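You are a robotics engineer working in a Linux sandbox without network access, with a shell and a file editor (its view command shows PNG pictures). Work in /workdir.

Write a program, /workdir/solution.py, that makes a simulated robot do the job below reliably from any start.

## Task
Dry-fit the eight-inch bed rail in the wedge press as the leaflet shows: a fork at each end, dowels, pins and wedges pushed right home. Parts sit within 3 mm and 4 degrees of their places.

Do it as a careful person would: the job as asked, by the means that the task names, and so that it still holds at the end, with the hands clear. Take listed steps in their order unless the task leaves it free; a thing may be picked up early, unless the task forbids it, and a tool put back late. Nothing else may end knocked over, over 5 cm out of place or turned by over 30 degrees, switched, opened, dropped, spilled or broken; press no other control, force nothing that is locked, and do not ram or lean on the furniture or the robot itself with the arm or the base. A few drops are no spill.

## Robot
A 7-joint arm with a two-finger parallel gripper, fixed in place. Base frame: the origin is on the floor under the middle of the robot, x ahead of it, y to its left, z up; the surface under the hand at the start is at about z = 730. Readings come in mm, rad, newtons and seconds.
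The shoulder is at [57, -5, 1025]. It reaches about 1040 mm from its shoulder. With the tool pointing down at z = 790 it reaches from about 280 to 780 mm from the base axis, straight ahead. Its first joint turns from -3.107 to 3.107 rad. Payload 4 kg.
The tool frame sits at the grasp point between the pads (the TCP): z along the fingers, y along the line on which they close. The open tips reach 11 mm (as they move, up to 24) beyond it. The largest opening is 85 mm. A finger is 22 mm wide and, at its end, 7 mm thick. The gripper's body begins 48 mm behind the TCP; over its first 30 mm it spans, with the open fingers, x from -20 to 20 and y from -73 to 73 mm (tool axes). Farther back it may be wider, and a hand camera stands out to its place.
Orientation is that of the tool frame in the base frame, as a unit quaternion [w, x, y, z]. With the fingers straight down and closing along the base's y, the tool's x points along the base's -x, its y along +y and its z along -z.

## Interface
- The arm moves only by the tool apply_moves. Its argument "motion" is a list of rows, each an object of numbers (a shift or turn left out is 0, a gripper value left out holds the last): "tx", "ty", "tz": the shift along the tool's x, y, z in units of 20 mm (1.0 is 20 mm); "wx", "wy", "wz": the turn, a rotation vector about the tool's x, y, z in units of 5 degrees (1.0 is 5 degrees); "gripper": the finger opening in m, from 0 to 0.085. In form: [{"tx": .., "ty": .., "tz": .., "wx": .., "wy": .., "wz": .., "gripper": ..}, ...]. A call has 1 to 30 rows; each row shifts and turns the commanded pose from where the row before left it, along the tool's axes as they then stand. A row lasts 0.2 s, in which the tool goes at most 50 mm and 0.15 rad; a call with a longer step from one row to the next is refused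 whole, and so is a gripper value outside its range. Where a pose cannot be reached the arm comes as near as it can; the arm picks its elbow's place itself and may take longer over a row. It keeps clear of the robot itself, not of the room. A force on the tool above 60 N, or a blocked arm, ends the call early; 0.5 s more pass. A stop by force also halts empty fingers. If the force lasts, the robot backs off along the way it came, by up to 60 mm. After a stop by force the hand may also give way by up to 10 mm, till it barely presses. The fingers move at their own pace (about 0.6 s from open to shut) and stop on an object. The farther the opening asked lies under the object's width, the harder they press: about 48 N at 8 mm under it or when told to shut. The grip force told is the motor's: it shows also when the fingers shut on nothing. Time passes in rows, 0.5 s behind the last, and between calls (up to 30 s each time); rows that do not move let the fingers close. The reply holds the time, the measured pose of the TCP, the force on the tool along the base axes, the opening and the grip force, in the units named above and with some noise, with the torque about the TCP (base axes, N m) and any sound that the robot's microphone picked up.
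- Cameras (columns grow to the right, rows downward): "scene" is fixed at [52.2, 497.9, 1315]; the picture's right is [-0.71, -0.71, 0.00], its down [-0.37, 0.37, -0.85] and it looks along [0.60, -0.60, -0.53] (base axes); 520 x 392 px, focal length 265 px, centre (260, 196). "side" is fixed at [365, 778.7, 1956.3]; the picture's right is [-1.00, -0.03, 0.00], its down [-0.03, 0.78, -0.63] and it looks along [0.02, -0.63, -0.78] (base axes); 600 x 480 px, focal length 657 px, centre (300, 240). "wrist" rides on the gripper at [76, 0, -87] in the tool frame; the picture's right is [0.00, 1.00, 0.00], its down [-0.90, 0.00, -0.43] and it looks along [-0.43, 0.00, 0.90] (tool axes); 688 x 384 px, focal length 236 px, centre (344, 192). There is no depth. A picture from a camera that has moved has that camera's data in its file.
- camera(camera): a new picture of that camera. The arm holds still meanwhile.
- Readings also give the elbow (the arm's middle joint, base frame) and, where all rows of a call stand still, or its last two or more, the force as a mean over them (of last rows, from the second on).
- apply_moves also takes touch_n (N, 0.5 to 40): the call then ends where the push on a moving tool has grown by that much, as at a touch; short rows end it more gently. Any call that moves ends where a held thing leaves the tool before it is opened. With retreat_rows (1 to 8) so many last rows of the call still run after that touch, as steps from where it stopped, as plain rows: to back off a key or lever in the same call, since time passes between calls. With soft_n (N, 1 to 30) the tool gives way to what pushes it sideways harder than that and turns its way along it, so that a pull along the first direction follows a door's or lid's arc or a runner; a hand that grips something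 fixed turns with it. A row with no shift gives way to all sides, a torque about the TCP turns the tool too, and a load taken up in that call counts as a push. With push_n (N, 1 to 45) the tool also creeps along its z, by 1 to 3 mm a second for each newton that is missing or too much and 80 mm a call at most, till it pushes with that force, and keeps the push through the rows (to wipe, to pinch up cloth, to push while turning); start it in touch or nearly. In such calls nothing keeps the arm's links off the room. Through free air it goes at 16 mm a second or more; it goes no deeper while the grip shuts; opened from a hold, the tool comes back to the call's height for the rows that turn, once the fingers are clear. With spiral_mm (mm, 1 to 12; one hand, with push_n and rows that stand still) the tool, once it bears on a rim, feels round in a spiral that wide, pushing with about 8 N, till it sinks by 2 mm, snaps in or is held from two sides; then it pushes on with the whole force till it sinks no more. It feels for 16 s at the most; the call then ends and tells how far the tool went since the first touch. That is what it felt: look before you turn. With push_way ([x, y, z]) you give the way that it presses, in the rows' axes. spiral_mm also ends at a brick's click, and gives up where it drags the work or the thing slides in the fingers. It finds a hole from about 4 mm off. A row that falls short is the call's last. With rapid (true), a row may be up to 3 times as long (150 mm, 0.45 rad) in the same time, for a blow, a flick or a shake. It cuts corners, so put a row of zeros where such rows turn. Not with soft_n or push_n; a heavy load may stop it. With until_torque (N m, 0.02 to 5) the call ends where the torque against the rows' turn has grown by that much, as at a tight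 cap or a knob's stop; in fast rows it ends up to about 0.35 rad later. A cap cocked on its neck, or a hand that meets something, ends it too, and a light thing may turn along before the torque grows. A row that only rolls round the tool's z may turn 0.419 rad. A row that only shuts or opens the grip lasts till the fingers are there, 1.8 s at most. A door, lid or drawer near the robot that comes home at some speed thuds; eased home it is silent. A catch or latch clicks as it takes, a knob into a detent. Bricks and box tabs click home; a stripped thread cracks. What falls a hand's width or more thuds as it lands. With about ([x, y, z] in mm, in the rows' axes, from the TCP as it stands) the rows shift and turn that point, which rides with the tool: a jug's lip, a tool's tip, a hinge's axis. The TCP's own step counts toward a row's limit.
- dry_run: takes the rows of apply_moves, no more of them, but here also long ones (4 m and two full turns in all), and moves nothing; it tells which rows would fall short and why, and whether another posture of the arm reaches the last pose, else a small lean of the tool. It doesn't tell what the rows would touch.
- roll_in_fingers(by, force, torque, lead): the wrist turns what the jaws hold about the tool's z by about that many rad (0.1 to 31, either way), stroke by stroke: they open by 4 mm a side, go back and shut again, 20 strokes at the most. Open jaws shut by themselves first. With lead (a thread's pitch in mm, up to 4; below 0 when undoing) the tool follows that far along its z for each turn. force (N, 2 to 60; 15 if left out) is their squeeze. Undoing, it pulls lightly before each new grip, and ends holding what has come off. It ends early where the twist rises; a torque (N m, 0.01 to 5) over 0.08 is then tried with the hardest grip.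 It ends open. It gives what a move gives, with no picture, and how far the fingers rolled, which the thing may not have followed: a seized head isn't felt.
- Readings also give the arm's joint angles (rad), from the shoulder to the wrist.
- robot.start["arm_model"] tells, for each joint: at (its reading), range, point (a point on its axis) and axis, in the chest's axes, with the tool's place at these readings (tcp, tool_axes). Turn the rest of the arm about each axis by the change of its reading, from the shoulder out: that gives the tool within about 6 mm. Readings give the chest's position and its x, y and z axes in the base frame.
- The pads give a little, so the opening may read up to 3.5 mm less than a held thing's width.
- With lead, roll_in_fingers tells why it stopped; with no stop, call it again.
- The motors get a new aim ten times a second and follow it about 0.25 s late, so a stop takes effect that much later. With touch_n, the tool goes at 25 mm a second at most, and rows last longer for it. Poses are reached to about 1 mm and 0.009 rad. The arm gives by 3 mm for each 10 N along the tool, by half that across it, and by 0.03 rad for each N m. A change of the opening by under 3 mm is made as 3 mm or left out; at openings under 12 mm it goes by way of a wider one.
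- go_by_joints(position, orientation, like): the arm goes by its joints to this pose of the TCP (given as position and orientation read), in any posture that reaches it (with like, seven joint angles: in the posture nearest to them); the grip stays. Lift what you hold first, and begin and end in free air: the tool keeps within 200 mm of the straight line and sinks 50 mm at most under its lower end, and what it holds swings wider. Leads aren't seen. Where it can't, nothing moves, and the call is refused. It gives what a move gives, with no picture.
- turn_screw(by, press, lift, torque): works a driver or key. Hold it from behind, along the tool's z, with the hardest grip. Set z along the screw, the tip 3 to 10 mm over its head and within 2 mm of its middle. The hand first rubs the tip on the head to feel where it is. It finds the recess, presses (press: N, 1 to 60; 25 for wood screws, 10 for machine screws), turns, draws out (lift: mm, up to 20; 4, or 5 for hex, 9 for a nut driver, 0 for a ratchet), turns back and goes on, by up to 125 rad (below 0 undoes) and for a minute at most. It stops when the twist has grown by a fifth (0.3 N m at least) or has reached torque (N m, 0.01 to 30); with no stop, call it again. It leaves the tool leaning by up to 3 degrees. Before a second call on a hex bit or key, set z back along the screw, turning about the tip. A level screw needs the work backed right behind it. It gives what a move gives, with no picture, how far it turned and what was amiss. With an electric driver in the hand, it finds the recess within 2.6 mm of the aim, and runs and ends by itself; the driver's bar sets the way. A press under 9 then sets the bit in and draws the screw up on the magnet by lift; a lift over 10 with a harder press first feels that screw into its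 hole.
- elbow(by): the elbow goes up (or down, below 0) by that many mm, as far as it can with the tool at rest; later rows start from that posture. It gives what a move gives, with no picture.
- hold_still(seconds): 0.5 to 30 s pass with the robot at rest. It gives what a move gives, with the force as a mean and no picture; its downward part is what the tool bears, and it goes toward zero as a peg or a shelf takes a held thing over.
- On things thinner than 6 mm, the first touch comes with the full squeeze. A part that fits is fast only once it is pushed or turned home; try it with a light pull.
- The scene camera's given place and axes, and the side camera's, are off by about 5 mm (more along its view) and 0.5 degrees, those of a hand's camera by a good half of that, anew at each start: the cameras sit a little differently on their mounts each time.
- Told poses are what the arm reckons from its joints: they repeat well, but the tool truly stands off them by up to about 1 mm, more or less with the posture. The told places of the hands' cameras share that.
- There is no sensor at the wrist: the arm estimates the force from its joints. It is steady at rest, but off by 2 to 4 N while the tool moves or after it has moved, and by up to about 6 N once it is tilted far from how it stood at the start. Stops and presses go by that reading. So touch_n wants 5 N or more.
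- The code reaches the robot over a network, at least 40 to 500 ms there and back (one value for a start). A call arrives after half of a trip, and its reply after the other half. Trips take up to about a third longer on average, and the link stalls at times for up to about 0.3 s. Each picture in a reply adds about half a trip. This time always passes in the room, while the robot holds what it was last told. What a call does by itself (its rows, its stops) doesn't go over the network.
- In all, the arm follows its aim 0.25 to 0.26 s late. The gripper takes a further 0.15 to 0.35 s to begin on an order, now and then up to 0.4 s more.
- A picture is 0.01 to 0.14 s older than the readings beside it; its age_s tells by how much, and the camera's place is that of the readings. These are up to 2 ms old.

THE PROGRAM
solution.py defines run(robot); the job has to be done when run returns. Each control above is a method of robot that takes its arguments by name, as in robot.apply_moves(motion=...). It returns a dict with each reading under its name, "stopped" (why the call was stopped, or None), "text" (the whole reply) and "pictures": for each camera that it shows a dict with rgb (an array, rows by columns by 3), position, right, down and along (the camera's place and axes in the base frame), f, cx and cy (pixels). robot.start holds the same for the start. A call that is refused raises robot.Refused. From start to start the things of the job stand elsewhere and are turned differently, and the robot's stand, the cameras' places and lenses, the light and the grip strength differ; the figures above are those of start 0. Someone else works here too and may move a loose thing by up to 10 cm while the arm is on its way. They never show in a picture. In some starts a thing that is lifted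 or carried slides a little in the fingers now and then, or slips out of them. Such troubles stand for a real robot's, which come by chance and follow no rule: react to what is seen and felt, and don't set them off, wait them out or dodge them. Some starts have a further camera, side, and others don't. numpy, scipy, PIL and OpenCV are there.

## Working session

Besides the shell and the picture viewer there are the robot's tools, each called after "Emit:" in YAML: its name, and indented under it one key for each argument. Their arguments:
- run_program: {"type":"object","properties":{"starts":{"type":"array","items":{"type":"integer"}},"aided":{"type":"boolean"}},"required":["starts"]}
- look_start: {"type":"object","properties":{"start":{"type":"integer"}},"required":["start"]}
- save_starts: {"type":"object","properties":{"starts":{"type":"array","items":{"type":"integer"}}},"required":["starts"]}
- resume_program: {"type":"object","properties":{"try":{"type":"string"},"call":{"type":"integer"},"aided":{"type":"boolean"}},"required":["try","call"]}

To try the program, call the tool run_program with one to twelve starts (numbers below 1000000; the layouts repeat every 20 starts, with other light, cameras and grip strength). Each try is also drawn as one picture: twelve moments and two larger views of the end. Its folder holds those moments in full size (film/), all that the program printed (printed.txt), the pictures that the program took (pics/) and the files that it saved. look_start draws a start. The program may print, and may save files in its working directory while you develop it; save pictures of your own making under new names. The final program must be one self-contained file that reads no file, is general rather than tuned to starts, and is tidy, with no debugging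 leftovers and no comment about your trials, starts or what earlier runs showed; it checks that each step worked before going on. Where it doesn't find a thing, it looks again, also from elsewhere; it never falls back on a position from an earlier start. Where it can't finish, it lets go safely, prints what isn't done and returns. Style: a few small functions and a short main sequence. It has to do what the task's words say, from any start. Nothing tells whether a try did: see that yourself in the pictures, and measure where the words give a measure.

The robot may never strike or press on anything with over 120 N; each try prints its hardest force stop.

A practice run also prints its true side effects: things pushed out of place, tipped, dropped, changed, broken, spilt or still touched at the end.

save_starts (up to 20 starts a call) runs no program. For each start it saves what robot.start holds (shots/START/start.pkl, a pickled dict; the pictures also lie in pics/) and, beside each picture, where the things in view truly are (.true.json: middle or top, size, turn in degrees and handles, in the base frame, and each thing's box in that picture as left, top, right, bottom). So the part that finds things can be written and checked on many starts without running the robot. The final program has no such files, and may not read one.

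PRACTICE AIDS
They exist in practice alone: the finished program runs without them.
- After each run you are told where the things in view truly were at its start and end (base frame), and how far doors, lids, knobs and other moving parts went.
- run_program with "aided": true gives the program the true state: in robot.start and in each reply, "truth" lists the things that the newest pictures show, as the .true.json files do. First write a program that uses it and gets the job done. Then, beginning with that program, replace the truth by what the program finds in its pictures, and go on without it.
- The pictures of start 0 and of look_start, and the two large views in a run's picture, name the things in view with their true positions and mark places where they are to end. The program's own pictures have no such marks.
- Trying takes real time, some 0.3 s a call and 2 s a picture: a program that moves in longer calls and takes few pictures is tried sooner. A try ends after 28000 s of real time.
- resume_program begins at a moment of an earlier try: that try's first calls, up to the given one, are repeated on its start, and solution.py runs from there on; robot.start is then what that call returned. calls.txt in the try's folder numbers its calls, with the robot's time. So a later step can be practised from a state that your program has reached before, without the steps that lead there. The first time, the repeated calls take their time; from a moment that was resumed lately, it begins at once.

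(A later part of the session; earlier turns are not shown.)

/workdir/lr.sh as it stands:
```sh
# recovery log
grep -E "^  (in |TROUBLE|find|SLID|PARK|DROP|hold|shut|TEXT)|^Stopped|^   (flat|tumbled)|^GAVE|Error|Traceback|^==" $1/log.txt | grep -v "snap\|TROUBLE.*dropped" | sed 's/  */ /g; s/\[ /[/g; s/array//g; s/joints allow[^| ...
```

```bash
cd /workdir; sh lr.sh runs/033_start186 250 | grep -v "^ flat" | sed 's/TEXT [0-9]* mean force[^|]*|//; s/in dowel \[0. 0. 0.\]/in/' | cut -c1-230 | head -120
```

```text
== 0
 hold wide board 1.3 [-0.1 0.03 -0.02] 34; shut 19.5 58.5 [0.3 2.4 2.6]; SLID 58 wide board 4.8
 in wide board [0. 0. 0.] [-5.42 0.04 26.84 0.27 -0.4 -0.1 ]  SLID 67 wide board 16.2
 in wide board [0. 0.9 0. ] [0.25 0.3 0.46 0.03 -0.12 0.06] == 1
 hold dowel 29.6 [-60.16 -9.96 0.01] 24; shut 9.6 58.9 [-0.7 1.3 0.2];   heard: thud [-0.46 0.35 0.41 1.63 -0.17 1.36 -0.13]
 DROP 94 dowel [-281.01 168.27 241.19]
 find 127 dowel 0.53 0.33 [-280.64 166.23 26.06] [-0. 0. 1.]
 find 145 dowel 0.29 -0.15 [-101.25 223.43 11.43] [-1. -0. 0.]
 find 163 dowel 0.85 0.65 [-279.63 166.95 26.33] [-0.26 0. 0.97]
 find truth [(([-279., 167., 26.]), 12)]
 hold dowel 30.8 [-98.19 -6.95 -7.53] 24; shut 9.3 58.2 [0.1 -0.9 0.5]; in [0.69 -1.63 15.26 -0.17 0.05 -0.14] == 2
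 hold dowel 28.1 [-120.15 -19.99 0.04] 24; shut 9.6 58.4 [-1.4 0. 0. ];   heard: thud | stops so far: 1, the hardest at 60 N [-0.56 0.36 0.47 1.58 -0.47 1.43 -0.98]
 DROP 230 dowel [-280.21 124.46 269.13]
 find 264 dowel 0.7 0.5 [-281.07 124.31 25.82] [-0. -0. 1.]
 find 284 dowel 0.71 0.51 [-280.99 124.28 25.72] [-0. -0. 1.]
 find 303 dowel 0.45 0.24 [-153.8 -36.6 59.59] [-0.22 -0. 0.98]
 find truth [(([-281., 125., 26.]), 0)]
 hold dowel 30.2 [-163.18 -20. 0. ] 24; shut 9.6 58.8 [-0.4 0.8 0.9]; in [0.16 -0.82 15.91 -0.36 0.07 -0.08] == 3
 hold dowel 9.5 [29.84 0.01 -0.04] 24; shut 9.6 57.8 [-0.7 0.2 0.5];   heard: thud | stops so far: 2, the hardest at 60 N [-0.72 0.26 -0.15 1.36 0.04 1.53 1.36]
 DROP 366 dowel [-272.36 112.28 353.18]
 find 397 dowel 0.79 0.69 [-285.72 90.08 5.01] [-1. -0. 0.]
 find truth [(([-285., 90., 5.]), 90)]
 PARK pin [-494.91 109.99 10.71] [0. 0. 1.]
 hold pin 13.5 [0.54 -29.97 -0.03] 34; shut 21.8 58.7 [0.2 -0.4 -0.7]; in pin [0. 0. 0.] [-0.07 -0.34 0.21 -0.02 0.07 -0.23]  flat [(0.41, ([-522., 110., 10.])), (0.4, ([-522., 107., 10.])), (0.35, ([-522., 108., 11.]))]
 find 459 pin 0.63 0.43 [-521.56 110.06 9.15] [0.08 -0. 1. ]
 find 480 pin 0.64 0.44 [-521.54 110.06 8.96] [0.08 -0. 1. ]
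 find 501 pin 0.63 0.43 [-521.49 110.08 9.15] [0.08 -0. 1. ]
 find 522 pin 0.62 0.42 [-521.56 110.01 8.93] [0.08 -0. 1. ]
 find truth [(([-522., 109., 9.]), 6)]
 PARK dowel [-504.45 14.44 4.65] [-1. -0. 0.]
 hold dowel 44.7 [-53. -0. 0.] 22; shut 9.3 59.3 [1.9 0.4 1.4]; in [0.46 0.33 -0.15 0.02 0.02 -0.22]  flat [(0.69, ([-520., 30., 4.])), (0.0, ([-365., 180., 5.])), (0.0, ([-301., 108., 5.]))]
 find 580 dowel 1.02 0.82 [-519.46 30.28 2.98] [-1. 0. -0.]
 find truth [(([-519., 31., 5.]), 90)]
 hold dowel 108.8 [-134.82 -45. 0. ] 15; shut 9.3 58.5 [-1.8 -1.1 -1. ]; in [0.61 0. 8.91 -0.08 -0.01 0.02] == 4
 hold dowel 9.0 [-30.16 0.04 -0.01] 24; shut 9.6 59.1 [1. 0.1 1.6];   heard: thud | stops so far: 2, the hardest at 60 N [-0.46 0.31 0.13 1.29 -0.04 1.54 -0.13]
 DROP 640 dowel [-264.85 77.7 353.6 ]
 find 671 dowel 0.78 0.76 [-205.54 91.25 4.77] [-1. 0. 0.]
 find truth [(([-205., 91., 5.]), 90)]
 hold dowel 108.7 [103.74 45. 0. ] 22; shut 9.3 58.7 [-1.8 -0.3 -1.8]; in [0.05 0.05 15.35 -0.16 -0.06 0.04] == 5
 hold dowel 12.8 [-90.16 0.03 0.03] 24; shut 9.6 58.9 [0.5 0.3 0.9];   heard: thud | stops so far: 2, the hardest at 60 N [-0.71 0.3 0.18 1.3 -0.06 1.54 -0.57]
 DROP 741 dowel [-359.32 158.63 353.5 ]
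 find 773 dowel 0.29 -0.13 [-200.62 220.22 20.34] [-1. -0. 0.]
 find 812 dowel 0.48 0.24 [-331.97 132.57 19.89] [-1. 0. -0.]
 find 851 dowel 0.57 0.21 [-336.13 131.35 22.32] [-1. 0. 0.]
 find 870 dowel 0.49 0 [-335.52 132.59 19.7 ] [-1. -0. -0.]
 find 903 dowel 0.46 -0.06 [-181.81 218.35 14.54] [-1. -0. 0.]
 find 952 dowel 0.65 0.15 [133.8 19.84 23.6 ] [-1. 0. -0.]
 find 1009 dowel 0.54 0.15 [-335.86 131.81 23.21] [-1. 0. 0.]
 find 1029 dowel 0.55 0.09 [-335.71 132.77 20.74] [-1. -0. -0.]
 find 1068 dowel 0.34 0.24 [71.06 218.9 4.89] [-1. -0. -0.]
 find 1083 dowel 0.38 0.19 [134.49 219.77 7.61] [-1. 0. 0.]
 find 1121 dowel 0.49 0.23 [136.67 -56.43 29.09] [-1. 0. -0.]
 find 1155 dowel 0.32 0.19 [144.06 -38.93 80.1 ] [-0.59 0. -0.81]
 find 1174 dowel 0.41 0.2 [47.25 36.57 34.39] [-0.32 -0. -0.95]
 find truth [(([-331., 134., 23.]), 90)]
GAVE UP 1192 the dowel is not found
== stuck5
 hold dowel 12.8 [-90.16 0.03 0.03] 24; shut 9.6 59.0 [1.3 1. 0.7]; DROP 1212 dowel [-368.4 124.55 184.37]
 find 1244 dowel 0.72 0.52 [-369.36 125.5 26.04] [-0. 0. 1.]
 find 1265 dowel 0.7 0.5 [-369.36 125.55 25.54] [-0. 0. 1.]
 find 1287 dowel 0.63 0 [-335.19 132.89 18.3 ] [-1. -0. 0.]
 find truth [(([-331., 134., 23.]), 90), (([-370., 126., 26.]), 0)]
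 hold dowel 14.3 [93.06 -0. 0. ] 24; shut 9.6 58.3 [1.6 1.7 1.8]; in [-0.96 -0.51 15.3 0.18 0.22 -0.11] == 7
 hold narrow board 1.2 [-0.09 0.03 -0.03] 34; shut 19.5 58.9 [-0.1 0.5 1.2]; SLID 1356 narrow board 3.2
 in narrow board [0. 0. 0.] [0.29 0.06 -0.69 0.02 0.23 -0.15] == 8
 hold fork 1.0 [-72.45 0.03 0.03] 60; shut 46.1 57.8 [-0.7 1.7 0.6]; DROP 1388 fork [98.19 -0.05 344.05]
 find 1421 fork 0.96 0.75 [97.35 -0.41 182.67] [-0. -0. 1.]
 find truth [(([98., 0., 183.]), 0)]
 hold fork 1.4 [89.77 -0. -0. ] 60; shut 46.1 58.9 [-0.3 1.5 0.5]; in fork [0. 0. 0.] [0.01 -0.62 -0.32 -0.29 -0.02 -0.03] == 9
 hold fork 1.2 [-93.29 0.02 0.04] 60; shut 46.1 58.3 [1.5 0.9 1.7];   heard: thud | stops so far: 3, the hardest at 60 N [-0.44 0.43 0.39 1.01 -0.16 1.73 -0.84]
 DROP 1466 fork [-326.56 71.33 367.38]
 find 1519 fork 0.25 0 [-250.9 -163.44 7.81] [0. 1. -0.]
 find 1638 fork 0.41 0 [-250.83 -149.44 16.28] [0.1 0.99 -0.13]
 find 1674 fork 0.22 0.02 [-265.19 -63.67 64.81] [-0.51 -0.08 0.85]
 find 1694 fork 0.18 0 [-271.2 -56.99 81.58] [0.66 -0.16 0.73]
 find truth [(([-296., 612., -715.]), 90)]
GAVE UP 1754 the fork is not found
== stuck9
 hold batten 12.8 [89.39 -10.03 -0.03] 46; shut 32.0 58.7 [0.8 0.6 1.2]; in batten [0. 0. 0.] [-0.12 0.15 -1.18 0.17 -0.28 -0.14] == 11
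 hold pin 33.4 [-92.08 -4.8 0. ] 36; shut 21.8 58.6 [-0.1 1.6 1.7];   heard: thud | stops so far: 3, the hardest at 60 N [0.09 0.09 -0.3 1.75 -0.23 1.21 -0.32]
 DROP 1802 pin [172.92 104.66 320.7 ]
 find truth [(([189., 109., 9.]), 46), (([-407., 59., 9.]), 15)]
 TROUBLE 1802 there is no clear way for the arm 0.0
 find truth [(([189., 109., 9.]), 46), (([-407., 59., 9.]), 15)]
 TROUBLE 1802 there is no clear way for the arm 0.0
 find truth [(([189., 109., 9.]), 46), (([-407., 59., 9.]), 15)]
 TROUBLE 1802 there is no clear way for the arm 0.0
 find truth [(([189., 109., 9.]), 46), (([-407., 59., 9.]), 15)]
 TROUBLE 1802 there is no clear way for the arm 0.0
 find truth [(([189., 109., 9.]), 46), (([-407., 59., 9.]), 15)]
 TROUBLE 1802 there is no clear way for the arm 0.0
 find truth [(([189., 109., 9.]), 46), (([-407., 59., 9.]), 15)]
 TROUBLE 1802 there is no clear way for the arm 0.0
GAVE UP 1802 the pin doesn't go home
== stuck11
 hold pin 16.5 [-0.49 0.03 -15.03] 36; TROUBLE 1807 the pin is not where it was 35.8
 find 1842 pin 0.57 0.5 [-407.72 58.87 7.49] [0.08 -0. 1. ]
 find 1863 pin 0.56 0.49 [-407.92 58.82 7.68] [0.08 -0. 1. ]
 find 1884 pin 0.56 0.48 [-407.62 58.79 7.62] [0.08 -0. 1. ]
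 find 1906 pin 0.56 0.49 [-407.43 58.8 7.52] [0.08 -0. 1. ]
 find 1948 pin 0.58 0.51 [-408.15 58.77 8.01] [0.08 -0. 1. ]
 find 1969 pin 0.57 0.5 [-408.02 58.81 7.99] [0.08 0. 1. ]
 find 1990 pin 0.57 0.5 [-408.17 58.81 7.99] [0.08 -0. 1. ]
 find 2011 pin 0.57 0.5 [-408.08 58.82 7.86] [0.08 0. 1. ]
 find 2050 pin 0.6 0.53 [-407.46 58.87 7.26] [0.08 -0. 1. ]
 find 2071 pin 0.58 0.51 [-407.68 58.72 7.72] [0.08 -0. 1. ]
 find 2092 pin 0.58 0.51 [-407.72 58.85 7.47] [0.08 -0. 1. ]
 find 2113 pin 0.62 0.54 [-407.6 58.86 7.42] [0.08 -0. 1. ]
 find truth [(([189., 109., 9.]), 46), (([-407., 59., 9.]), 15)]
 hold pin 59.6 [-6.39 -4.8 0. ] 36; shut 21.8 58.7 [1.1 0.2 3.3];   heard: thud, thud | stops so far: 3, the hardest at 60 N [-0.67 0.37 -0.06 1.26 0.12 1.53 0.52]
 DROP 2132 pin [-332.34 62.81 340.78]
 find 2166 pin 0.57 0.47 [-239.72 98.95 8.75] [0.08 -0. 1. ]
 find 2184 pin 0.57 0.47 [-239.72 98.91 8.82] [0.08 -0. 1. ]
 find 2203 pin 0.61 0.5 [-239.73 99.13 9.84] [0.08 -0. 1. ]
 find 2221 pin 0.52 0.41 [-238.76 98.24 7.8 ] [0.08 0. 1. ]
 find truth [(([189., 109., 9.]), 46), (([-238., 97., 9.]), 134)]
 hold pin 31.8 [-34.73 4.8 -0. ] 36; shut 21.8 58.6 [0.4 0.7 2.1]; in pin [0. 0. 0.] [0.39 0.44 -0.74 -0.07 0.16 0.19] == 13
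 hold wedge 2.3 [90.68 -0.03 -0.03] 46; shut 32.0 58.7 [1.2 0.6 0.5]; DROP 2273 wedge [-13.37 106.96 54.97]
 find 2303 wedge 0.88 0.68 [-22.96 107.55 10. ] [0. 0. 1.]
 find truth [(([-23., 108., 10.]), 0)]
```

```bash
cd /workdir && sh lr.sh runs/033_start186 250 | grep -v "^ flat" | sed 's/TEXT [0-9]* mean force[^|]*|//; s/in dowel \[0. 0. 0.\]/in/' | cut -c1-200 | tail -n +121; echo =========; sh lr.sh runs/033_start189 250 | grep -v "^ flat" | sed 's/TEXT [0-9]* mean force[^|]*|//; s/in dowel \[0. 0. 0.\]/in/; s/heard: thud.*//' | cut -c1-170 | head -150
```

```text
 hold wedge 3.1 [-87.33 -0. -0. ] 46; shut 32.0 58.8 [0.9 0.5 2.3]; in wedge [0. 0. 0.] [17.4 -0.07 0.37 -0.05 -0.01 -0.06] == 14
 hold wedge 3.1 [-124.51 0. 0.04] 46; shut 32.0 58.7 [-0.8 0.9 2.4];   heard: thud | stops so far: 3, the hardest at 60 N [-0.09 0.29 0.47 1.98 -0.16 0.91 -1.52]
 DROP 2351 wedge [-165.13 113.72 173.49]
 find 2386 wedge 0.74 0.54 [-142.51 109.57 13.31] [0. 0. 1.]
 find 2403 wedge 0.73 0.53 [-142.51 109.56 13.3 ] [0. 0. 1.]
 find 2421 wedge 0.91 0.71 [-144.69 111.13 5.32] [0.21 -0. -0.98]
 find truth [(([-145., 111., 6.]), 168)]
GAVE UP 2421 the wedge can't be gripped
== stuck14
=========
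== 0
 hold wide board 1.2 [-45.11 -0.07 -0.03] 34; shut 19.7 52.3 [1.1 0.4 0.1]; in wide board [0. 0. 0.] [-0.76 -0.25 0.4 -0. 0.16 -0.22] == 1
 hold dowel 29.9 [-105.3 -20.01 -0.08] 24; shut 9.7 51.4 [1.7 -0.5 -0.1];   
 DROP 88 dowel [-103.28 -0.24 297.53]
 find 137 dowel 0.53 0 [-121.62 39.88 36.08] [-0.39 0. 0.92]
 find 204 dowel 0.47 0.27 [-280.68 168.53 21.97] [-0. 0. 1.]
 find 239 dowel 0.59 0 [134.22 19.45 21.77] [-0.98 -0. 0.19]
 find 280 dowel 0.61 -0.09 [323.94 102.58 34.92] [-1. 0. -0.]
 find 317 dowel 0.37 0.17 [-280.43 168.52 25.54] [-0. 0. 1.]
 find 360 dowel 0.5 0 [5.88 -50.25 18.19] [-1. 0. -0.]
 find 380 dowel 0.41 0.15 [158.86 -51.71 31.72] [-0.79 0. 0.62]
 find 415 dowel 0.88 0.39 [-331.32 -114.85 64.25] [-0.99 -0. -0.17]
 find truth [(([-60., -1., 156.]), 90)]
GAVE UP 415 the dowel can't be gripped
== stuck1
 hold dowel 27.9 [-165.3 -19.94 -0.05] 24; shut 9.7 51.9 [0.3 1.6 -1.1];   
 DROP 430 dowel [-149.02 40.02 353.42]
 find 467 dowel 0.67 0.44 [-148.37 40.87 39.52] [-0. -0. 1.]
 find 485 dowel 0.62 0.32 [-143.48 42.16 40.74] [-0.23 0. -0.97]
 find 502 dowel 0.54 0.29 [-142.93 47.4 41.96] [-0.38 0. -0.92]
 find truth [(([-60., -1., 156.]), 90), (([-147., 40., 40.]), 0)]
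GAVE UP 502 the dowel can't be gripped
== stuck2
 hold dowel 9.7 [-15.29 -0.08 0.01] 24; shut 9.7 51.8 [0.6 1.7 0.8];   
 DROP 520 dowel [-324.56 168.05 127.62]
 find 553 dowel 0.84 0.64 [-324.38 168.5 25.9 ] [-0. 0. 1.]
 find truth [(([-60., -1., 156.]), 90), (([-324., 167., 26.]), 0)]
 hold dowel 10.8 [-49.26 -0. -0. ] 24; shut 9.7 51.3 [0.8 0.4 -1.3]; TROUBLE 575 the dowel met something on its way 9.7
 in [-0.01 0.36 -0.36 0.05 -0.05 -0.22]  flat [(0.59, ([-325., 169., 26.])), (0.01, ([-109., 233., 4.])), (0.0, ([-346., 13., 4.]))]
 find 623 dowel 0.78 0.58 [-324.24 168.81 25.93] [-0. 0. 1.]
 find truth [(([-60., -1., 156.]), 90), (([-324., 167., 26.]), 0)]
 hold dowel 13.3 [-185.04 0. 0. ] 24; shut 9.2 51.5 [1.2 0.3 -0.6]; in [-0.71 -0.44 31.69 -0.02 0.14 0.02]  in dowel [0. 0.9 0. ] [-0.97 0.37 31.45 -0.11 0.18 0.01]  in d
 in dowel [0. -1.8 0. ] [0.29 -1.83 12.48 0.52 -0.08 -0.06] == 4
 hold dowel 8.9 [-75.29 -0.05 -0.06] 24; shut 9.7 51.8 [1.7 1.2 -0.2];   
 DROP 705 dowel [-117.02 14.91 353.22]
 find 736 dowel 0.72 0.49 [-137.49 51.91 28.89] [-0.95 -0. -0.3 ]
 find truth [(([124., -129., 5.]), 90), (([-138., 50., 23.]), 91)]
 PARK dowel [80. -170. -0.2] [0. -0. 1.]
 hold dowel 46.5 [-37. 45.38 32.37] 22; shut 9.7 51.7 [-2.3 1.4 -3.9]; in [0.25 -0.49 0.54 -0.06 0.39 0.05]  flat [(0.9, ([92., -167., 5.])), (0.87, ([92., -167., 4.])), 
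 find 800 dowel 1.01 0.99 [92.47 -166.84 4.9 ] [-1. 0. -0.]
 find truth [(([124., -129., 5.]), 90), (([93., -167., 5.]), 90)]
 hold dowel 96.7 [-128.43 60. 0. ] 22; shut 9.7 51.7 [-0.7 0.7 -0.1]; in [-0.68 -0.42 12.1 -0.08 0.04 0.01] == 5
 hold dowel 12.7 [-135.29 0.03 -0.07] 24; shut 9.7 51.3 [0.9 0.6 -0.9]; DROP 860 dowel [-369.74 168.49 72. ]
 find 896 dowel 0.73 0.53 [-368.06 168.09 25.5 ] [-0. -0. 1.]
 find 917 dowel 0.72 0.52 [-367.98 167.91 25.55] [-0. -0. 1.]
 find 938 dowel 0.49 0.29 [-368.69 167.26 27.14] [-0.25 0. 0.97]
 find truth [(([124., -129., 5.]), 90), (([-368., 167., 26.]), 0)]
 hold dowel 15.2 [-116.61 0. -0. ] 24; shut 9.2 51.7 [1.9 0.6 -1.8]; in [0.19 -0.1 11.19 0.1 -0.29 -0.1 ] == 6
 hold dowel 12.9 [-45.29 -0.07 -0.03] 24; shut 9.7 51.1 [-0.1 1.6 -0.5];   
 DROP 1000 dowel [12.36 -0.41 268.66]
 find 1040 dowel 0.9 0.88 [122.09 -128.07 4.77] [-1. 0. 0.]
 find truth [(([124., -129., 5.]), 90), (([13., -1., 173.]), 0)]
 PARK dowel [80. -170. -0.2] [0. -0. 1.]
 hold dowel 57.9 [6.71 30. 0. ] 22; shut 9.2 51.6 [-0.8 0.8 -3. ]; in [0.55 -0.65 1.25 -0.03 0.15 -0.2 ]  flat [(0.54, ([79., -169., 23.])), (0.24, ([273., -95., 22.])), 
 find 1100 dowel 0.86 0.66 [79.68 -169.16 22.79] [-0. -0. 1.]
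 find truth [(([81., -170., 22.]), 0), (([13., -1., 173.]), 0)]
 hold dowel 6.5 [-24.01 0. 0. ] 24; shut 9.7 52.4 [-0.5 0.5 -1.9]; in [-0.16 -0.36 7.22 -0.19 0.07 -0.31] == 7
 hold narrow board 1.2 [-45.85 -0.07 -0.03] 34; shut 19.7 51.9 [0.8 0.9 -1.1]; SLID 1156 narrow board 8.2
 in narrow board [0. 0. 0.] [0.77 0.22 -0.64 0.03 -0.68 0.06] == 8
 hold fork 1.3 [-139.82 0.03 -0.07] 60; shut 45.9 51.2 [-0.2 -0.9 0.7];   
 DROP 1186 fork [-188.79 10.68 367.97]
 find truth [(([-393., 88., 24.]), 90)]
 TROUBLE 1186 there is no clear way for the arm 0.0
 find truth [(([-393., 88., 24.]), 90)]
 TROUBLE 1186 there is no clear way for the arm 0.0
 find truth [(([-393., 88., 24.]), 90)]
 TROUBLE 1186 there is no clear way for the arm 0.0
 find truth [(([-393., 88., 24.]), 90)]
 TROUBLE 1186 there is no clear way for the arm 0.0
 find truth [(([-393., 88., 24.]), 90)]
 TROUBLE 1186 there is no clear way for the arm 0.0
 find truth [(([-393., 88., 24.]), 90)]
 TROUBLE 1186 there is no clear way for the arm 0.0
GAVE UP 1186 the fork doesn't go home
== stuck8
 hold fork 11.7 [-157.23 -19.95 -0.06] 60; shut 45.9 51.8 [-0.6 0.4 -2.8];   
 DROP 1204 fork [-91.33 44.81 438.73]
 find 1235 fork 0.34 0 [-56.97 -36.86 74.52] [0. 1. -0.]
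 find 1284 fork 0.3 0.13 [-372.31 100.07 53.07] [-0.84 0.5 0.21]
 find 1306 fork 0.29 0 [-364.9 100.72 47.41] [0.49 -0.83 0.26]
 find 1362 fork 0.54 0 [-393.24 89.21 20.71] [-0.95 -0.3 0.02]
 find 1382 fork 0.48 0.38 [-398.8 81.02 25.44] [0.17 0.98 -0.03]
 find 1402 fork 0.86 0.72 [-392.74 89.92 23.44] [0.89 -0.46 -0.01]
 find truth [(([-393., 88., 24.]), 90), (([-185., 403., -694.]), 80)]
 PARK fork [80. -170. 0.] [-0. 0. 1.]
 hold fork 37.1 [-162.12 28.22 -28.37] 58; shut 45.9 52.0 [1.8 0.6 0.5]; in fork [0. 0. 0.] [-0.1 0.2 1.43 0.05 0.06 -0.03]  flat [(0.77, ([82., -169., 52.])), (0.77, ([8
 find 1458 fork 0.96 0.76 [82.11 -168.75 51.76] [0. -0. 1.]
 find truth [(([84., -169., 52.]), 0), (([-190., 409., -694.]), 80)]
 hold fork 12.0 [44.68 -20. 0. ] 60; shut 45.9 51.4 [-1.2 -0.7 -0.7]; in fork [0. 0. 0.] [-0.64 -0.69 -0.28 0.03 0.06 0.21] == 10
 hold batten 3.2 [-139.68 0.04 -0.07] 46; shut 32.1 52.2 [1. 1. -0.4]; TEXT 1497  stops so far: 1, the hardest at 60 N | stopped in row 2: the held thing left the tool; t
 TROUBLE 1497 the arm was stopped on its way: stopped in row 2: the held thing left the tool; the commanded pose is now the measured one 0.0
 find 1534 batten 0.83 0.63 [21.3 167.33 11.02] [-0. 0. 1.]
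 find truth [(([22., 166., 11.]), 0)]
 hold batten 2.7 [40.17 -0. 0. ] 46; shut 32.1 51.8 [-1.2 0.5 -2.1]; in batten [0. 0. 0.] [-0.39 0.25 -2.03 0.09 0.46 -0.1 ] == 11
 hold pin 16.5 [-45.78 -0.07 -0.03] 36; TROUBLE 1573 the pin is not where it was 35.9
 find 1602 pin 0.41 0.21 [-331.51 9.25 27.68] [-0.18 -0.01 0.98]
 find 1622 pin 0.68 0.48 [-333.12 31.23 30.63] [-0.45 -0. 0.9 ]
 find 1644 pin 0.7 0.5 [-333.75 30.96 27.73] [-0.39 0. 0.92]
 find truth [(([-333., 31., 29.]), 25)]
 hold pin 51.2 [-54.64 23.13 -0.09] 36; shut 21.6 52.0 [-1.1 1. 0.2];   
 DROP 1664 pin [-326.17 37.74 126.41]
 find 1697 pin 0.76 0.66 [-316.38 109.36 23.48] [-0.28 -0. 0.96]
 find truth [(([-316., 107., 23.]), 62)]
 hold pin 45.4 [-235.97 16.14 0.13] 29; shut 21.6 51.4 [0.9 0.5 -1. ]; SLID 1710 pin 3.0
 in pin [0. 0. 0.] [-0.16 28.55 -0.54 -0.16 -0. -0.03] == 12
 hold pin 43.2 [-44.56 24.93 -0.03] 36; shut 21.6 52.0 [-1.7 0.8 -0.3];   
 DROP 1764 pin [-278.74 21.41 274.1 ]
 find 1794 pin 0.06 0.02 [-99.84 -99.75 19.03] [0.08 -0. 1. ]
 find 1861 pin 0.27 0.07 [-279.04 15.27 23.25] [-0.21 0.01 0.98]
 find truth [(([-513., 193., -722.]), 90)]
GAVE UP 1991 the pin is not found
== stuck12
 hold wedge 23.8 [42.28 -0.03 0.07] 39; TROUBLE 2001 the wedge is not where it was 39.7
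 find 2033 wedge 0.86 0.59 [109.47 151.75 9.82] [-0. -0. 1.]
 find truth [(([110., 151., 10.]), 0)]
 hold wedge 2.9 [40.88 -0. -0. ] 46; shut 32.1 52.0 [0.2 0.2 0.6];   
 DROP 2052 wedge [102.41 176.52 203.16]
 find truth [(([134., 290., -716.]), 90)]
GAVE UP 2256 the wedge is not found
== stuck13
 PARK wedge [-48.85 150. 0.01] [0. -0. 1.]
 hold wedge 1.7 [-229.29 0.07 0.04] 38; shut 25.7 51.6 [-0.5 1.1 -0.9]; in wedge [0. 0. 0.] [-0.67 -0.39 0.22 -0.01 -0.16 -0.02]  flat [(0.66, ([-71., 149., 10.])), (0.66
 find 2313 wedge 0.85 0.65 [-71.12 149.32 9.97] [-0. -0. 1.]
 find truth [(([134., 290., -716.]), 90), (([-71., 148., 10.]), 0)]
 PARK wedge [-48.85 150. 0.01] [0. -0. 1.]
 hold wedge 0.3 [-44.87 0. -0. ] 38; shut 25.7 51.9 [-1.4 0.2 0.5]; in wedge [0. 0. 0.] [0.59 0.54 -0.57 0.05 -0.05 -0.21]  flat [(0.67, ([-70., 150., 10.])), (0.56, ([-6
 find 2366 wedge 0.85 0.65 [-69.74 149.74 9.94] [-0. -0. 1.]
 find truth [(([134., 290., -716.]), 90), (([-68., 149., 10.]), 0)]
 PARK wedge [-84.96 164.96 -0.03] [-0. 0. 1.]
 hold wedge 1.8 [-225.34 -0. 0. ] 38; shut 25.7 51.6 [-1.8 -0.2 -1. ]; in wedge [0. 0. 0.] [-0.72 -0.38 -1.41 -0.16 0.3 0.39]  flat [(0.73, ([-71., 149., 9.])), (0.73, ([
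 find 2424 wedge 0.89 0.69 [-71.51 148.82 9.7 ] [-0. 0. 1.]
 find truth [(([134., 290., -716.]), 90), (([-71., 148., 10.]), 0)]
 PARK wedge [-134.96 164.96 -0.03] [-0. 0. 1.]
 hold wedge 0.3 [-89.86 0. 0. ] 38; shut 25.7 51.7 [-0.5 0.1 -1. ]; in wedge [0. 0. 0.] [-0.18 -0.2 -1.69 -0.21 -0.02 -0.04]  flat [(0.69, ([-121., 150., 10.])), (0.69, (
 find 2478 wedge 0.84 0.64 [-120.59 149.52 9.78] [0. 0. 1.]
 find truth [(([134., 290., -716.]), 90), (([-120., 148., 10.]), 0)]
 PARK wedge [-184.96 164.96 -0.03] [-0. 0. 1.]
 hold wedge 0.2 [-90.12 0. -0. ] 38; shut 25.7 51.6 [-1. -1. 0.6]; in wedge [0. 0. 0.] [0.04 -0.56 -2.11 0.03 -0.03 0.07] GAVE UP 2500 the wedge can't be gripped for its 
== stuck14
```

```bash
cd /workdir && ls runs | sed 's/_.*//' | uniq -c | awk '{printf "%s:%s ",$2,$1}'; echo; grep -l -E "left the tool|slipped out" runs/*/log.txt runs/*/printed.txt 2>/dev/null | while read f; do echo "## $f"; grep -n -E "TROUBLE.*(left the tool|slipped out)|Trying.*(left the tool|slipped)" $f | cut -c1-150 | head -3; grep -A14 -E "TROUBLE.*(left the tool|slipped out)" $f | grep "find truth" | head -2 | cut -c1-150; done
```

```text
002:1 003:1 004:1 005:1 006:1 007:1 008:10 009:10 010:1 011:1 012:1 013:1 014:1 015:1 016:1 017:1 018:1 019:1 020:4 021:1 022:4 023:1 024:1 025:1 026:12 027:4 028:4 029:4 030:10 031:6 032:3 033:3 
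## runs/028_start122/log.txt
## runs/029_start130/log.txt
64:  TROUBLE 98 the arm was stopped on its way: stopped in row 6: the held thing left the tool; the commanded pose is now the measured one 0.0
65:Trying again: the arm was stopped on its way: stopped in row 6: the held thing left the tool; the commanded pose is now the measured one.
  find truth [(array([-281.,  126.,   26.]), 0)]
## runs/029_start133/log.txt
66:  TROUBLE 99 the arm was stopped on its way: stopped in row 24: the held thing left the tool; the commanded pose is now the measured one 0.0
67:Trying again: the arm was stopped on its way: stopped in row 24: the held thing left the tool; the commanded pose is now the measured one.
148:  TROUBLE 215 the arm was stopped on its way: stopped in row 1: the held thing left the tool; the commanded pose is now the measured one 0.0
  find truth [(array([-277.,   85.,    5.]), 90)]
## runs/032_start183/log.txt
## runs/033_start189/log.txt
1265:  TROUBLE 1497 the arm was stopped on its way: stopped in row 2: the held thing left the tool; the commanded pose is now the measured one 0.0
1266:Trying again: the arm was stopped on its way: stopped in row 2: the held thing left the tool; the commanded pose is now the measured one.
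## runs/022_start26/printed.txt
235:  TROUBLE 202 the arm was stopped on its way: stopped in row 6: the held thing left the tool; the commanded pose is now the measured one 0.0
## runs/026_start105/printed.txt
77:  TROUBLE 61 the arm was stopped on its way: stopped in row 26: the held thing left the tool; the commanded pose is now the measured one 0.0
```

```bash
cd /workdir && sh lr.sh runs/033_start191 250 | grep -v "^ flat" | sed 's/TEXT [0-9]* mean force[^|]*|//; s/in dowel \[0. 0. 0.\]/in/; s/heard: thud.*//' | cut -c1-150 | awk '!/^ find [0-9]/ || $4>0.55' | head -90
```

```text
== 0
 hold wide board 1.3 [-0.07 0.02 -0.03] 34; shut 19.7 52.7 [0.5 -0.8 0.9]; SLID 59 wide board 5.8
 in wide board [0. 0. 0.] [0.39 -0.29 0.4 -0.06 -0.1 0.06] == 1
 hold dowel 29.9 [-60.02 -19.96 0. ] 24; shut 9.5 52.4 [0.9 -1. 0.2]; DROP 89 dowel [-280.74 167.98 71.22]
 find 160 dowel 0.59 0.14 [-134.01 27.86 22.31] [-1. -0. -0.]
 find 492 dowel 0.88 0.68 [-287.26 175.73 30.56] [-0.48 0. -0.88]
 find truth [(([-287., 175., 31.]), 30)]
 hold dowel 32.2 [-103.99 -34.66 14.59] 24; shut 9.5 52.7 [1.3 -0.7 -0.6]; in [0.48 -0.64 12.12 -0.13 -0.19 -0.19] == 2
 hold dowel 27.9 [-120.01 -19.98 0.04] 24; shut 9.5 52.3 [-1.5 -1.3 0. ];   
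 DROP 558 dowel [107.53 -0.91 353.97]
 find 591 dowel 0.78 0.54 [108.14 3.39 173.6 ] [-0. 0. 1.]
 find truth [(([108., 3., 173.]), 0)]
 hold dowel 21.1 [-53.53 -20. 0. ] 24; shut 9.2 52.8 [-1. -1.7 -0.5]; in [0.31 -1.11 12.93 -0.09 0.11 -0.09] == 3
 hold dowel 9.7 [29.98 0. -0.04] 24; shut 9.5 52.8 [-1.5 -0.4 -0.6];   
 DROP 647 dowel [-112. 16.72 352.85]
 find 693 dowel 0.75 0.62 [-140.1 90.14 12.4 ] [-0.91 0.01 -0.41]
 find truth [(([-140., 90., 12.]), 114)]
 PARK dowel [-20. 110. -0.2] [-0. -0. 1.]
 hold dowel 30.4 [-172.31 -5.78 -0.41] 22; shut 9.5 52.8 [-1.6 -0.3 0. ]; TROUBLE 704 there is no clear way for the arm 9.5
 in [0.27 -0.34 -0.86 -0.06 0.2 -0.06]  flat [(0.55, ([-139., 89., 12.])), (0.42, ([-139., 91., 6.])), (0.0, ([-186., 227., 1.]))]
 find 751 dowel 0.76 0.56 [-139.31 89.4 12.38] [-0.92 -0.01 0.39]
 find truth [(([-139., 89., 12.]), 113)]
 PARK dowel [-520. 150. -0.2] [-0. -0. 1.]
 hold dowel 32.1 [-9.67 17.26 28.24] 22; shut 9.2 52.9 [-0.9 -2.4 1.2]; TEXT 775  the upper arm leant on something, up to 39 N | stops so far: 1 | sto
 TROUBLE 775 the arm was stopped on its way: stopped in row 8: the arm was blocked (upper arm on something outside); the commanded pose is now the mea
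 in [-0.13 0.24 -0.93 -0.1 -0.44 -0.23]  flat [(0.54, ([-139., 89., 11.])), (0.34, ([-140., 91., 5.])), (0.0, ([-197., 227., 1.]))]
 find 826 dowel 0.75 0.55 [-139.31 89.06 12.11] [-0.92 -0. 0.39]
 find 845 dowel 0.76 0.56 [-139.28 88.99 11.97] [-0.93 -0. 0.37]
 find truth [(([-139., 89., 12.]), 112)]
 PARK dowel [-520. 110. -0.2] [-0. -0. 1.]
 hold dowel 35.0 [-188.97 -18.76 -28.54] 22; shut 9.2 52.4 [-0.6 -2.8 0.4]; in [0.2 -0.32 -0.09 -0.28 -0.14 0.07]  flat [(0.55, ([-519., 110., 22.])),
 find 916 dowel 0.88 0.68 [-519.31 109.74 22.74] [-0. -0. 1.]
 find truth [(([-520., 110., 22.]), 179)]
 hold dowel 6.5 [-70.43 -0. 0. ] 24; shut 9.2 52.7 [-0.7 -0.7 0.2]; in [-0.07 -0.97 7.56 -0.19 -0.1 -0.14] == 4
 hold dowel 9.0 [-30.02 0.04 -0.02] 24; shut 9.5 53.3 [-1.4 -1. -0.4];   
 DROP 983 dowel [-17.43 -4.88 352.6 ]
 find 1026 dowel 0.88 0.65 [-17.44 -3.81 173.74] [-0. 0. 1.]
 find truth [(([-18., -4., 173.]), 0)]
 hold dowel 6.5 [3.76 0. -0. ] 24; shut 9.5 52.7 [-0.7 -0.7 -0.9]; in [-0.36 -0.24 7.36 -0.11 0.39 -0.14] == 5
 hold dowel 12.7 [-90.02 0.03 0.02] 24; shut 9.5 52.7 [-1.5 1. -0.8];   
 DROP 1086 dowel [-12.67 0.68 296.91]
 find 1158 dowel 0.63 0 [-15.88 -50.01 18.61] [-1. 0. 0.]
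 find 1208 dowel 0.72 0 [-16.65 -50.34 17.25] [-1. -0. -0.]
 find 1234 dowel 0.68 0 [-11.57 -50.35 17.24] [-1. 0. 0.]
 find 1302 dowel 0.59 0.14 [149.78 -47.07 19.94] [-1. -0. -0.]
 TEXT 1333 out of reach, approached as far as the arm can: row 1 (row 1: joint 1 at its end (1 is at the shoulder); short by 8.0 mm and 0.105 rad) |  
 TEXT 1336 out of reach, approached as far as the arm can: row 1 (row 1: joint 1 at its end (1 is at the shoulder); short by 11.0 mm and 0.087 rad) | 
 TEXT 1339 out of reach, approached as far as the arm can: row 2 (row 2: joint 1 at its end (1 is at the shoulder); short by 4.0 mm and 0.052 rad) |  
 TEXT 1353 out of reach, approached as far as the arm can: row 4 (row 4: joint 1 at its end (1 is at the shoulder); short by 4.0 mm and 0.122 rad) |  
 TEXT 1356 out of reach, approached as far as the arm can: row 2 (row 2: joint 1 at its end (1 is at the shoulder); short by 5.0 mm and 0.105 rad) |  
 TEXT 1359 out of reach, approached as far as the arm can: row 1 (row 1: joint 1 at its end (1 is at the shoulder); short by 24.0 mm and 0.035 rad) | 
 TEXT 1362 out of reach, approached as far as the arm can: row 1 (row 1: joint 1 at its end (1 is at the shoulder); short by 5.0 mm and 0.052 rad) |  
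 TEXT 1365 out of reach, approached as far as the arm can: row 1 (row 1: joint 1 at its end (1 is at the shoulder); short by 13.0 mm and 0.0 rad) |  s
 TEXT 1389 out of reach, approached as far as the arm can: row 2 (row 2: joint 1 at its end (1 is at the shoulder); short by 9.0 mm and 0.105 rad) |  
 TEXT 1392 out of reach, approached as far as the arm can: row 1 (row 1: joint 1 at its end (1 is at the shoulder); short by 7.0 mm and 0.052 rad) |  
 TEXT 1395 out of reach, approached as far as the arm can: row 1 (row 1: joint 1 at its end (1 is at the shoulder); short by 3.0 mm and 0.035 rad) |  
 TEXT 1398 out of reach, approached as far as the arm can: row 2 (row 2: joint 1 at its end (1 is at the shoulder); short by 5.0 mm and 0.105 rad) |  
 find 1399 dowel 0.65 0.42 [329.24 -97.85 5.74] [-1. 0. -0.]
 TEXT 1401 out of reach, approached as far as the arm can: row 1 (row 1: joint 1 at its end (1 is at the shoulder); short by 5.0 mm and 0.07 rad) |  s
 TEXT 1404 out of reach, approached as far as the arm can: row 1 (row 1: joint 1 at its end (1 is at the shoulder); short by 10.0 mm and 0.07 rad) |  
 TEXT 1407 out of reach, approached as far as the arm can: row 1 (row 1: joint 1 at its end (1 is at the shoulder); short by 4.0 mm and 0.052 rad) |  
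 TEXT 1410 out of reach, approached as far as the arm can: row 2 (row 2: joint 1 at its end (1 is at the shoulder); short by 3.0 mm and 0.052 rad) |  
 find 1411 dowel 0.6 0.33 [329.05 -97.14 7.76] [-0.96 -0.01 0.28]
 find truth [(([16., 1., 156.]), 90)]
 PARK dowel [308. -170. 4.64] [-1. 0. 0.]
 hold dowel 63.8 [179.92 -0. -0. ] 56; TEXT 1414 out of reach, approached as far as the arm can: row 1 (row 1: joint 1 at its end (1 is at the shoulde
 TROUBLE 1414 the arm was stopped on its way: None 56.1
 PARK dowel [308. -170. 4.64] [-1. 0. 0.]
 hold dowel 63.9 [-0.08 0. 0. ] 56; TEXT 1417 out of reach, approached as far as the arm can: row 2 (row 2: joint 1 at its end (1 is at the shoulder);
 TROUBLE 1417 the arm was stopped on its way: None 56.1
 PARK dowel [308. -170. 4.64] [-1. 0. 0.]
 hold dowel 75.8 [179.92 -0. -0. ] 56; TEXT 1420 out of reach, approached as far as the arm can: row 2 (row 2: joint 1 at its end (1 is at the shoulde
 TROUBLE 1420 the arm was stopped on its way: None 56.1
 PARK dowel [308. -170. 4.64] [-1. 0. 0.]
 hold dowel 75.9 [-0.08 0. 0. ] 56; TEXT 1423 out of reach, approached as far as the arm can: row 1 (row 1: joint 1 at its end (1 is at the shoulder);
 TROUBLE 1423 the arm was stopped on its way: None 56.1
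 PARK dowel [308. -170. 4.64] [-1. 0. 0.]
 hold dowel 87.8 [179.92 -0. -0. ] 56; TEXT 1426 out of reach, approached as far as the arm can: row 1 (row 1: joint 1 at its end (1 is at the shoulde
 TROUBLE 1426 the arm was stopped on its way: None 56.1
 PARK dowel [308. -170. 4.64] [-1. 0. 0.]
 hold dowel 87.9 [-0.08 0. 0. ] 56; TEXT 1429 out of reach, approached as far as the arm can: row 2 (row 2: joint 1 at its end (1 is at the shoulder);
 TROUBLE 1429 the arm was stopped on its way: None 56.1
GAVE UP 1429 the dowel doesn't go home
== stuck5
 hold dowel 15.3 [-60.02 0.04 0. ] 24; TEXT 1432 out of reach, approached as far as the arm can: row 1 (row 1: joint 1 at its end (1 is at the shoulde
 TROUBLE 1432 the arm was stopped on its way: None 24.1
 hold dowel 16.7 [-90.02 0.03 0.02] 24; TEXT 1435 out of reach, approached as far as the arm can: row 1 (row 1: joint 1 at its end (1 is at the should
 TROUBLE 1435 the arm was stopped on its way: None 24.1
 hold dowel 17.8 [89.98 -0.03 -0.02] 24; TEXT 1438 out of reach, approached as far as the arm can: row 1 (row 1: joint 1 at its end (1 is at the shoul
 TROUBLE 1438 the arm was stopped on its way: None 24.1
```

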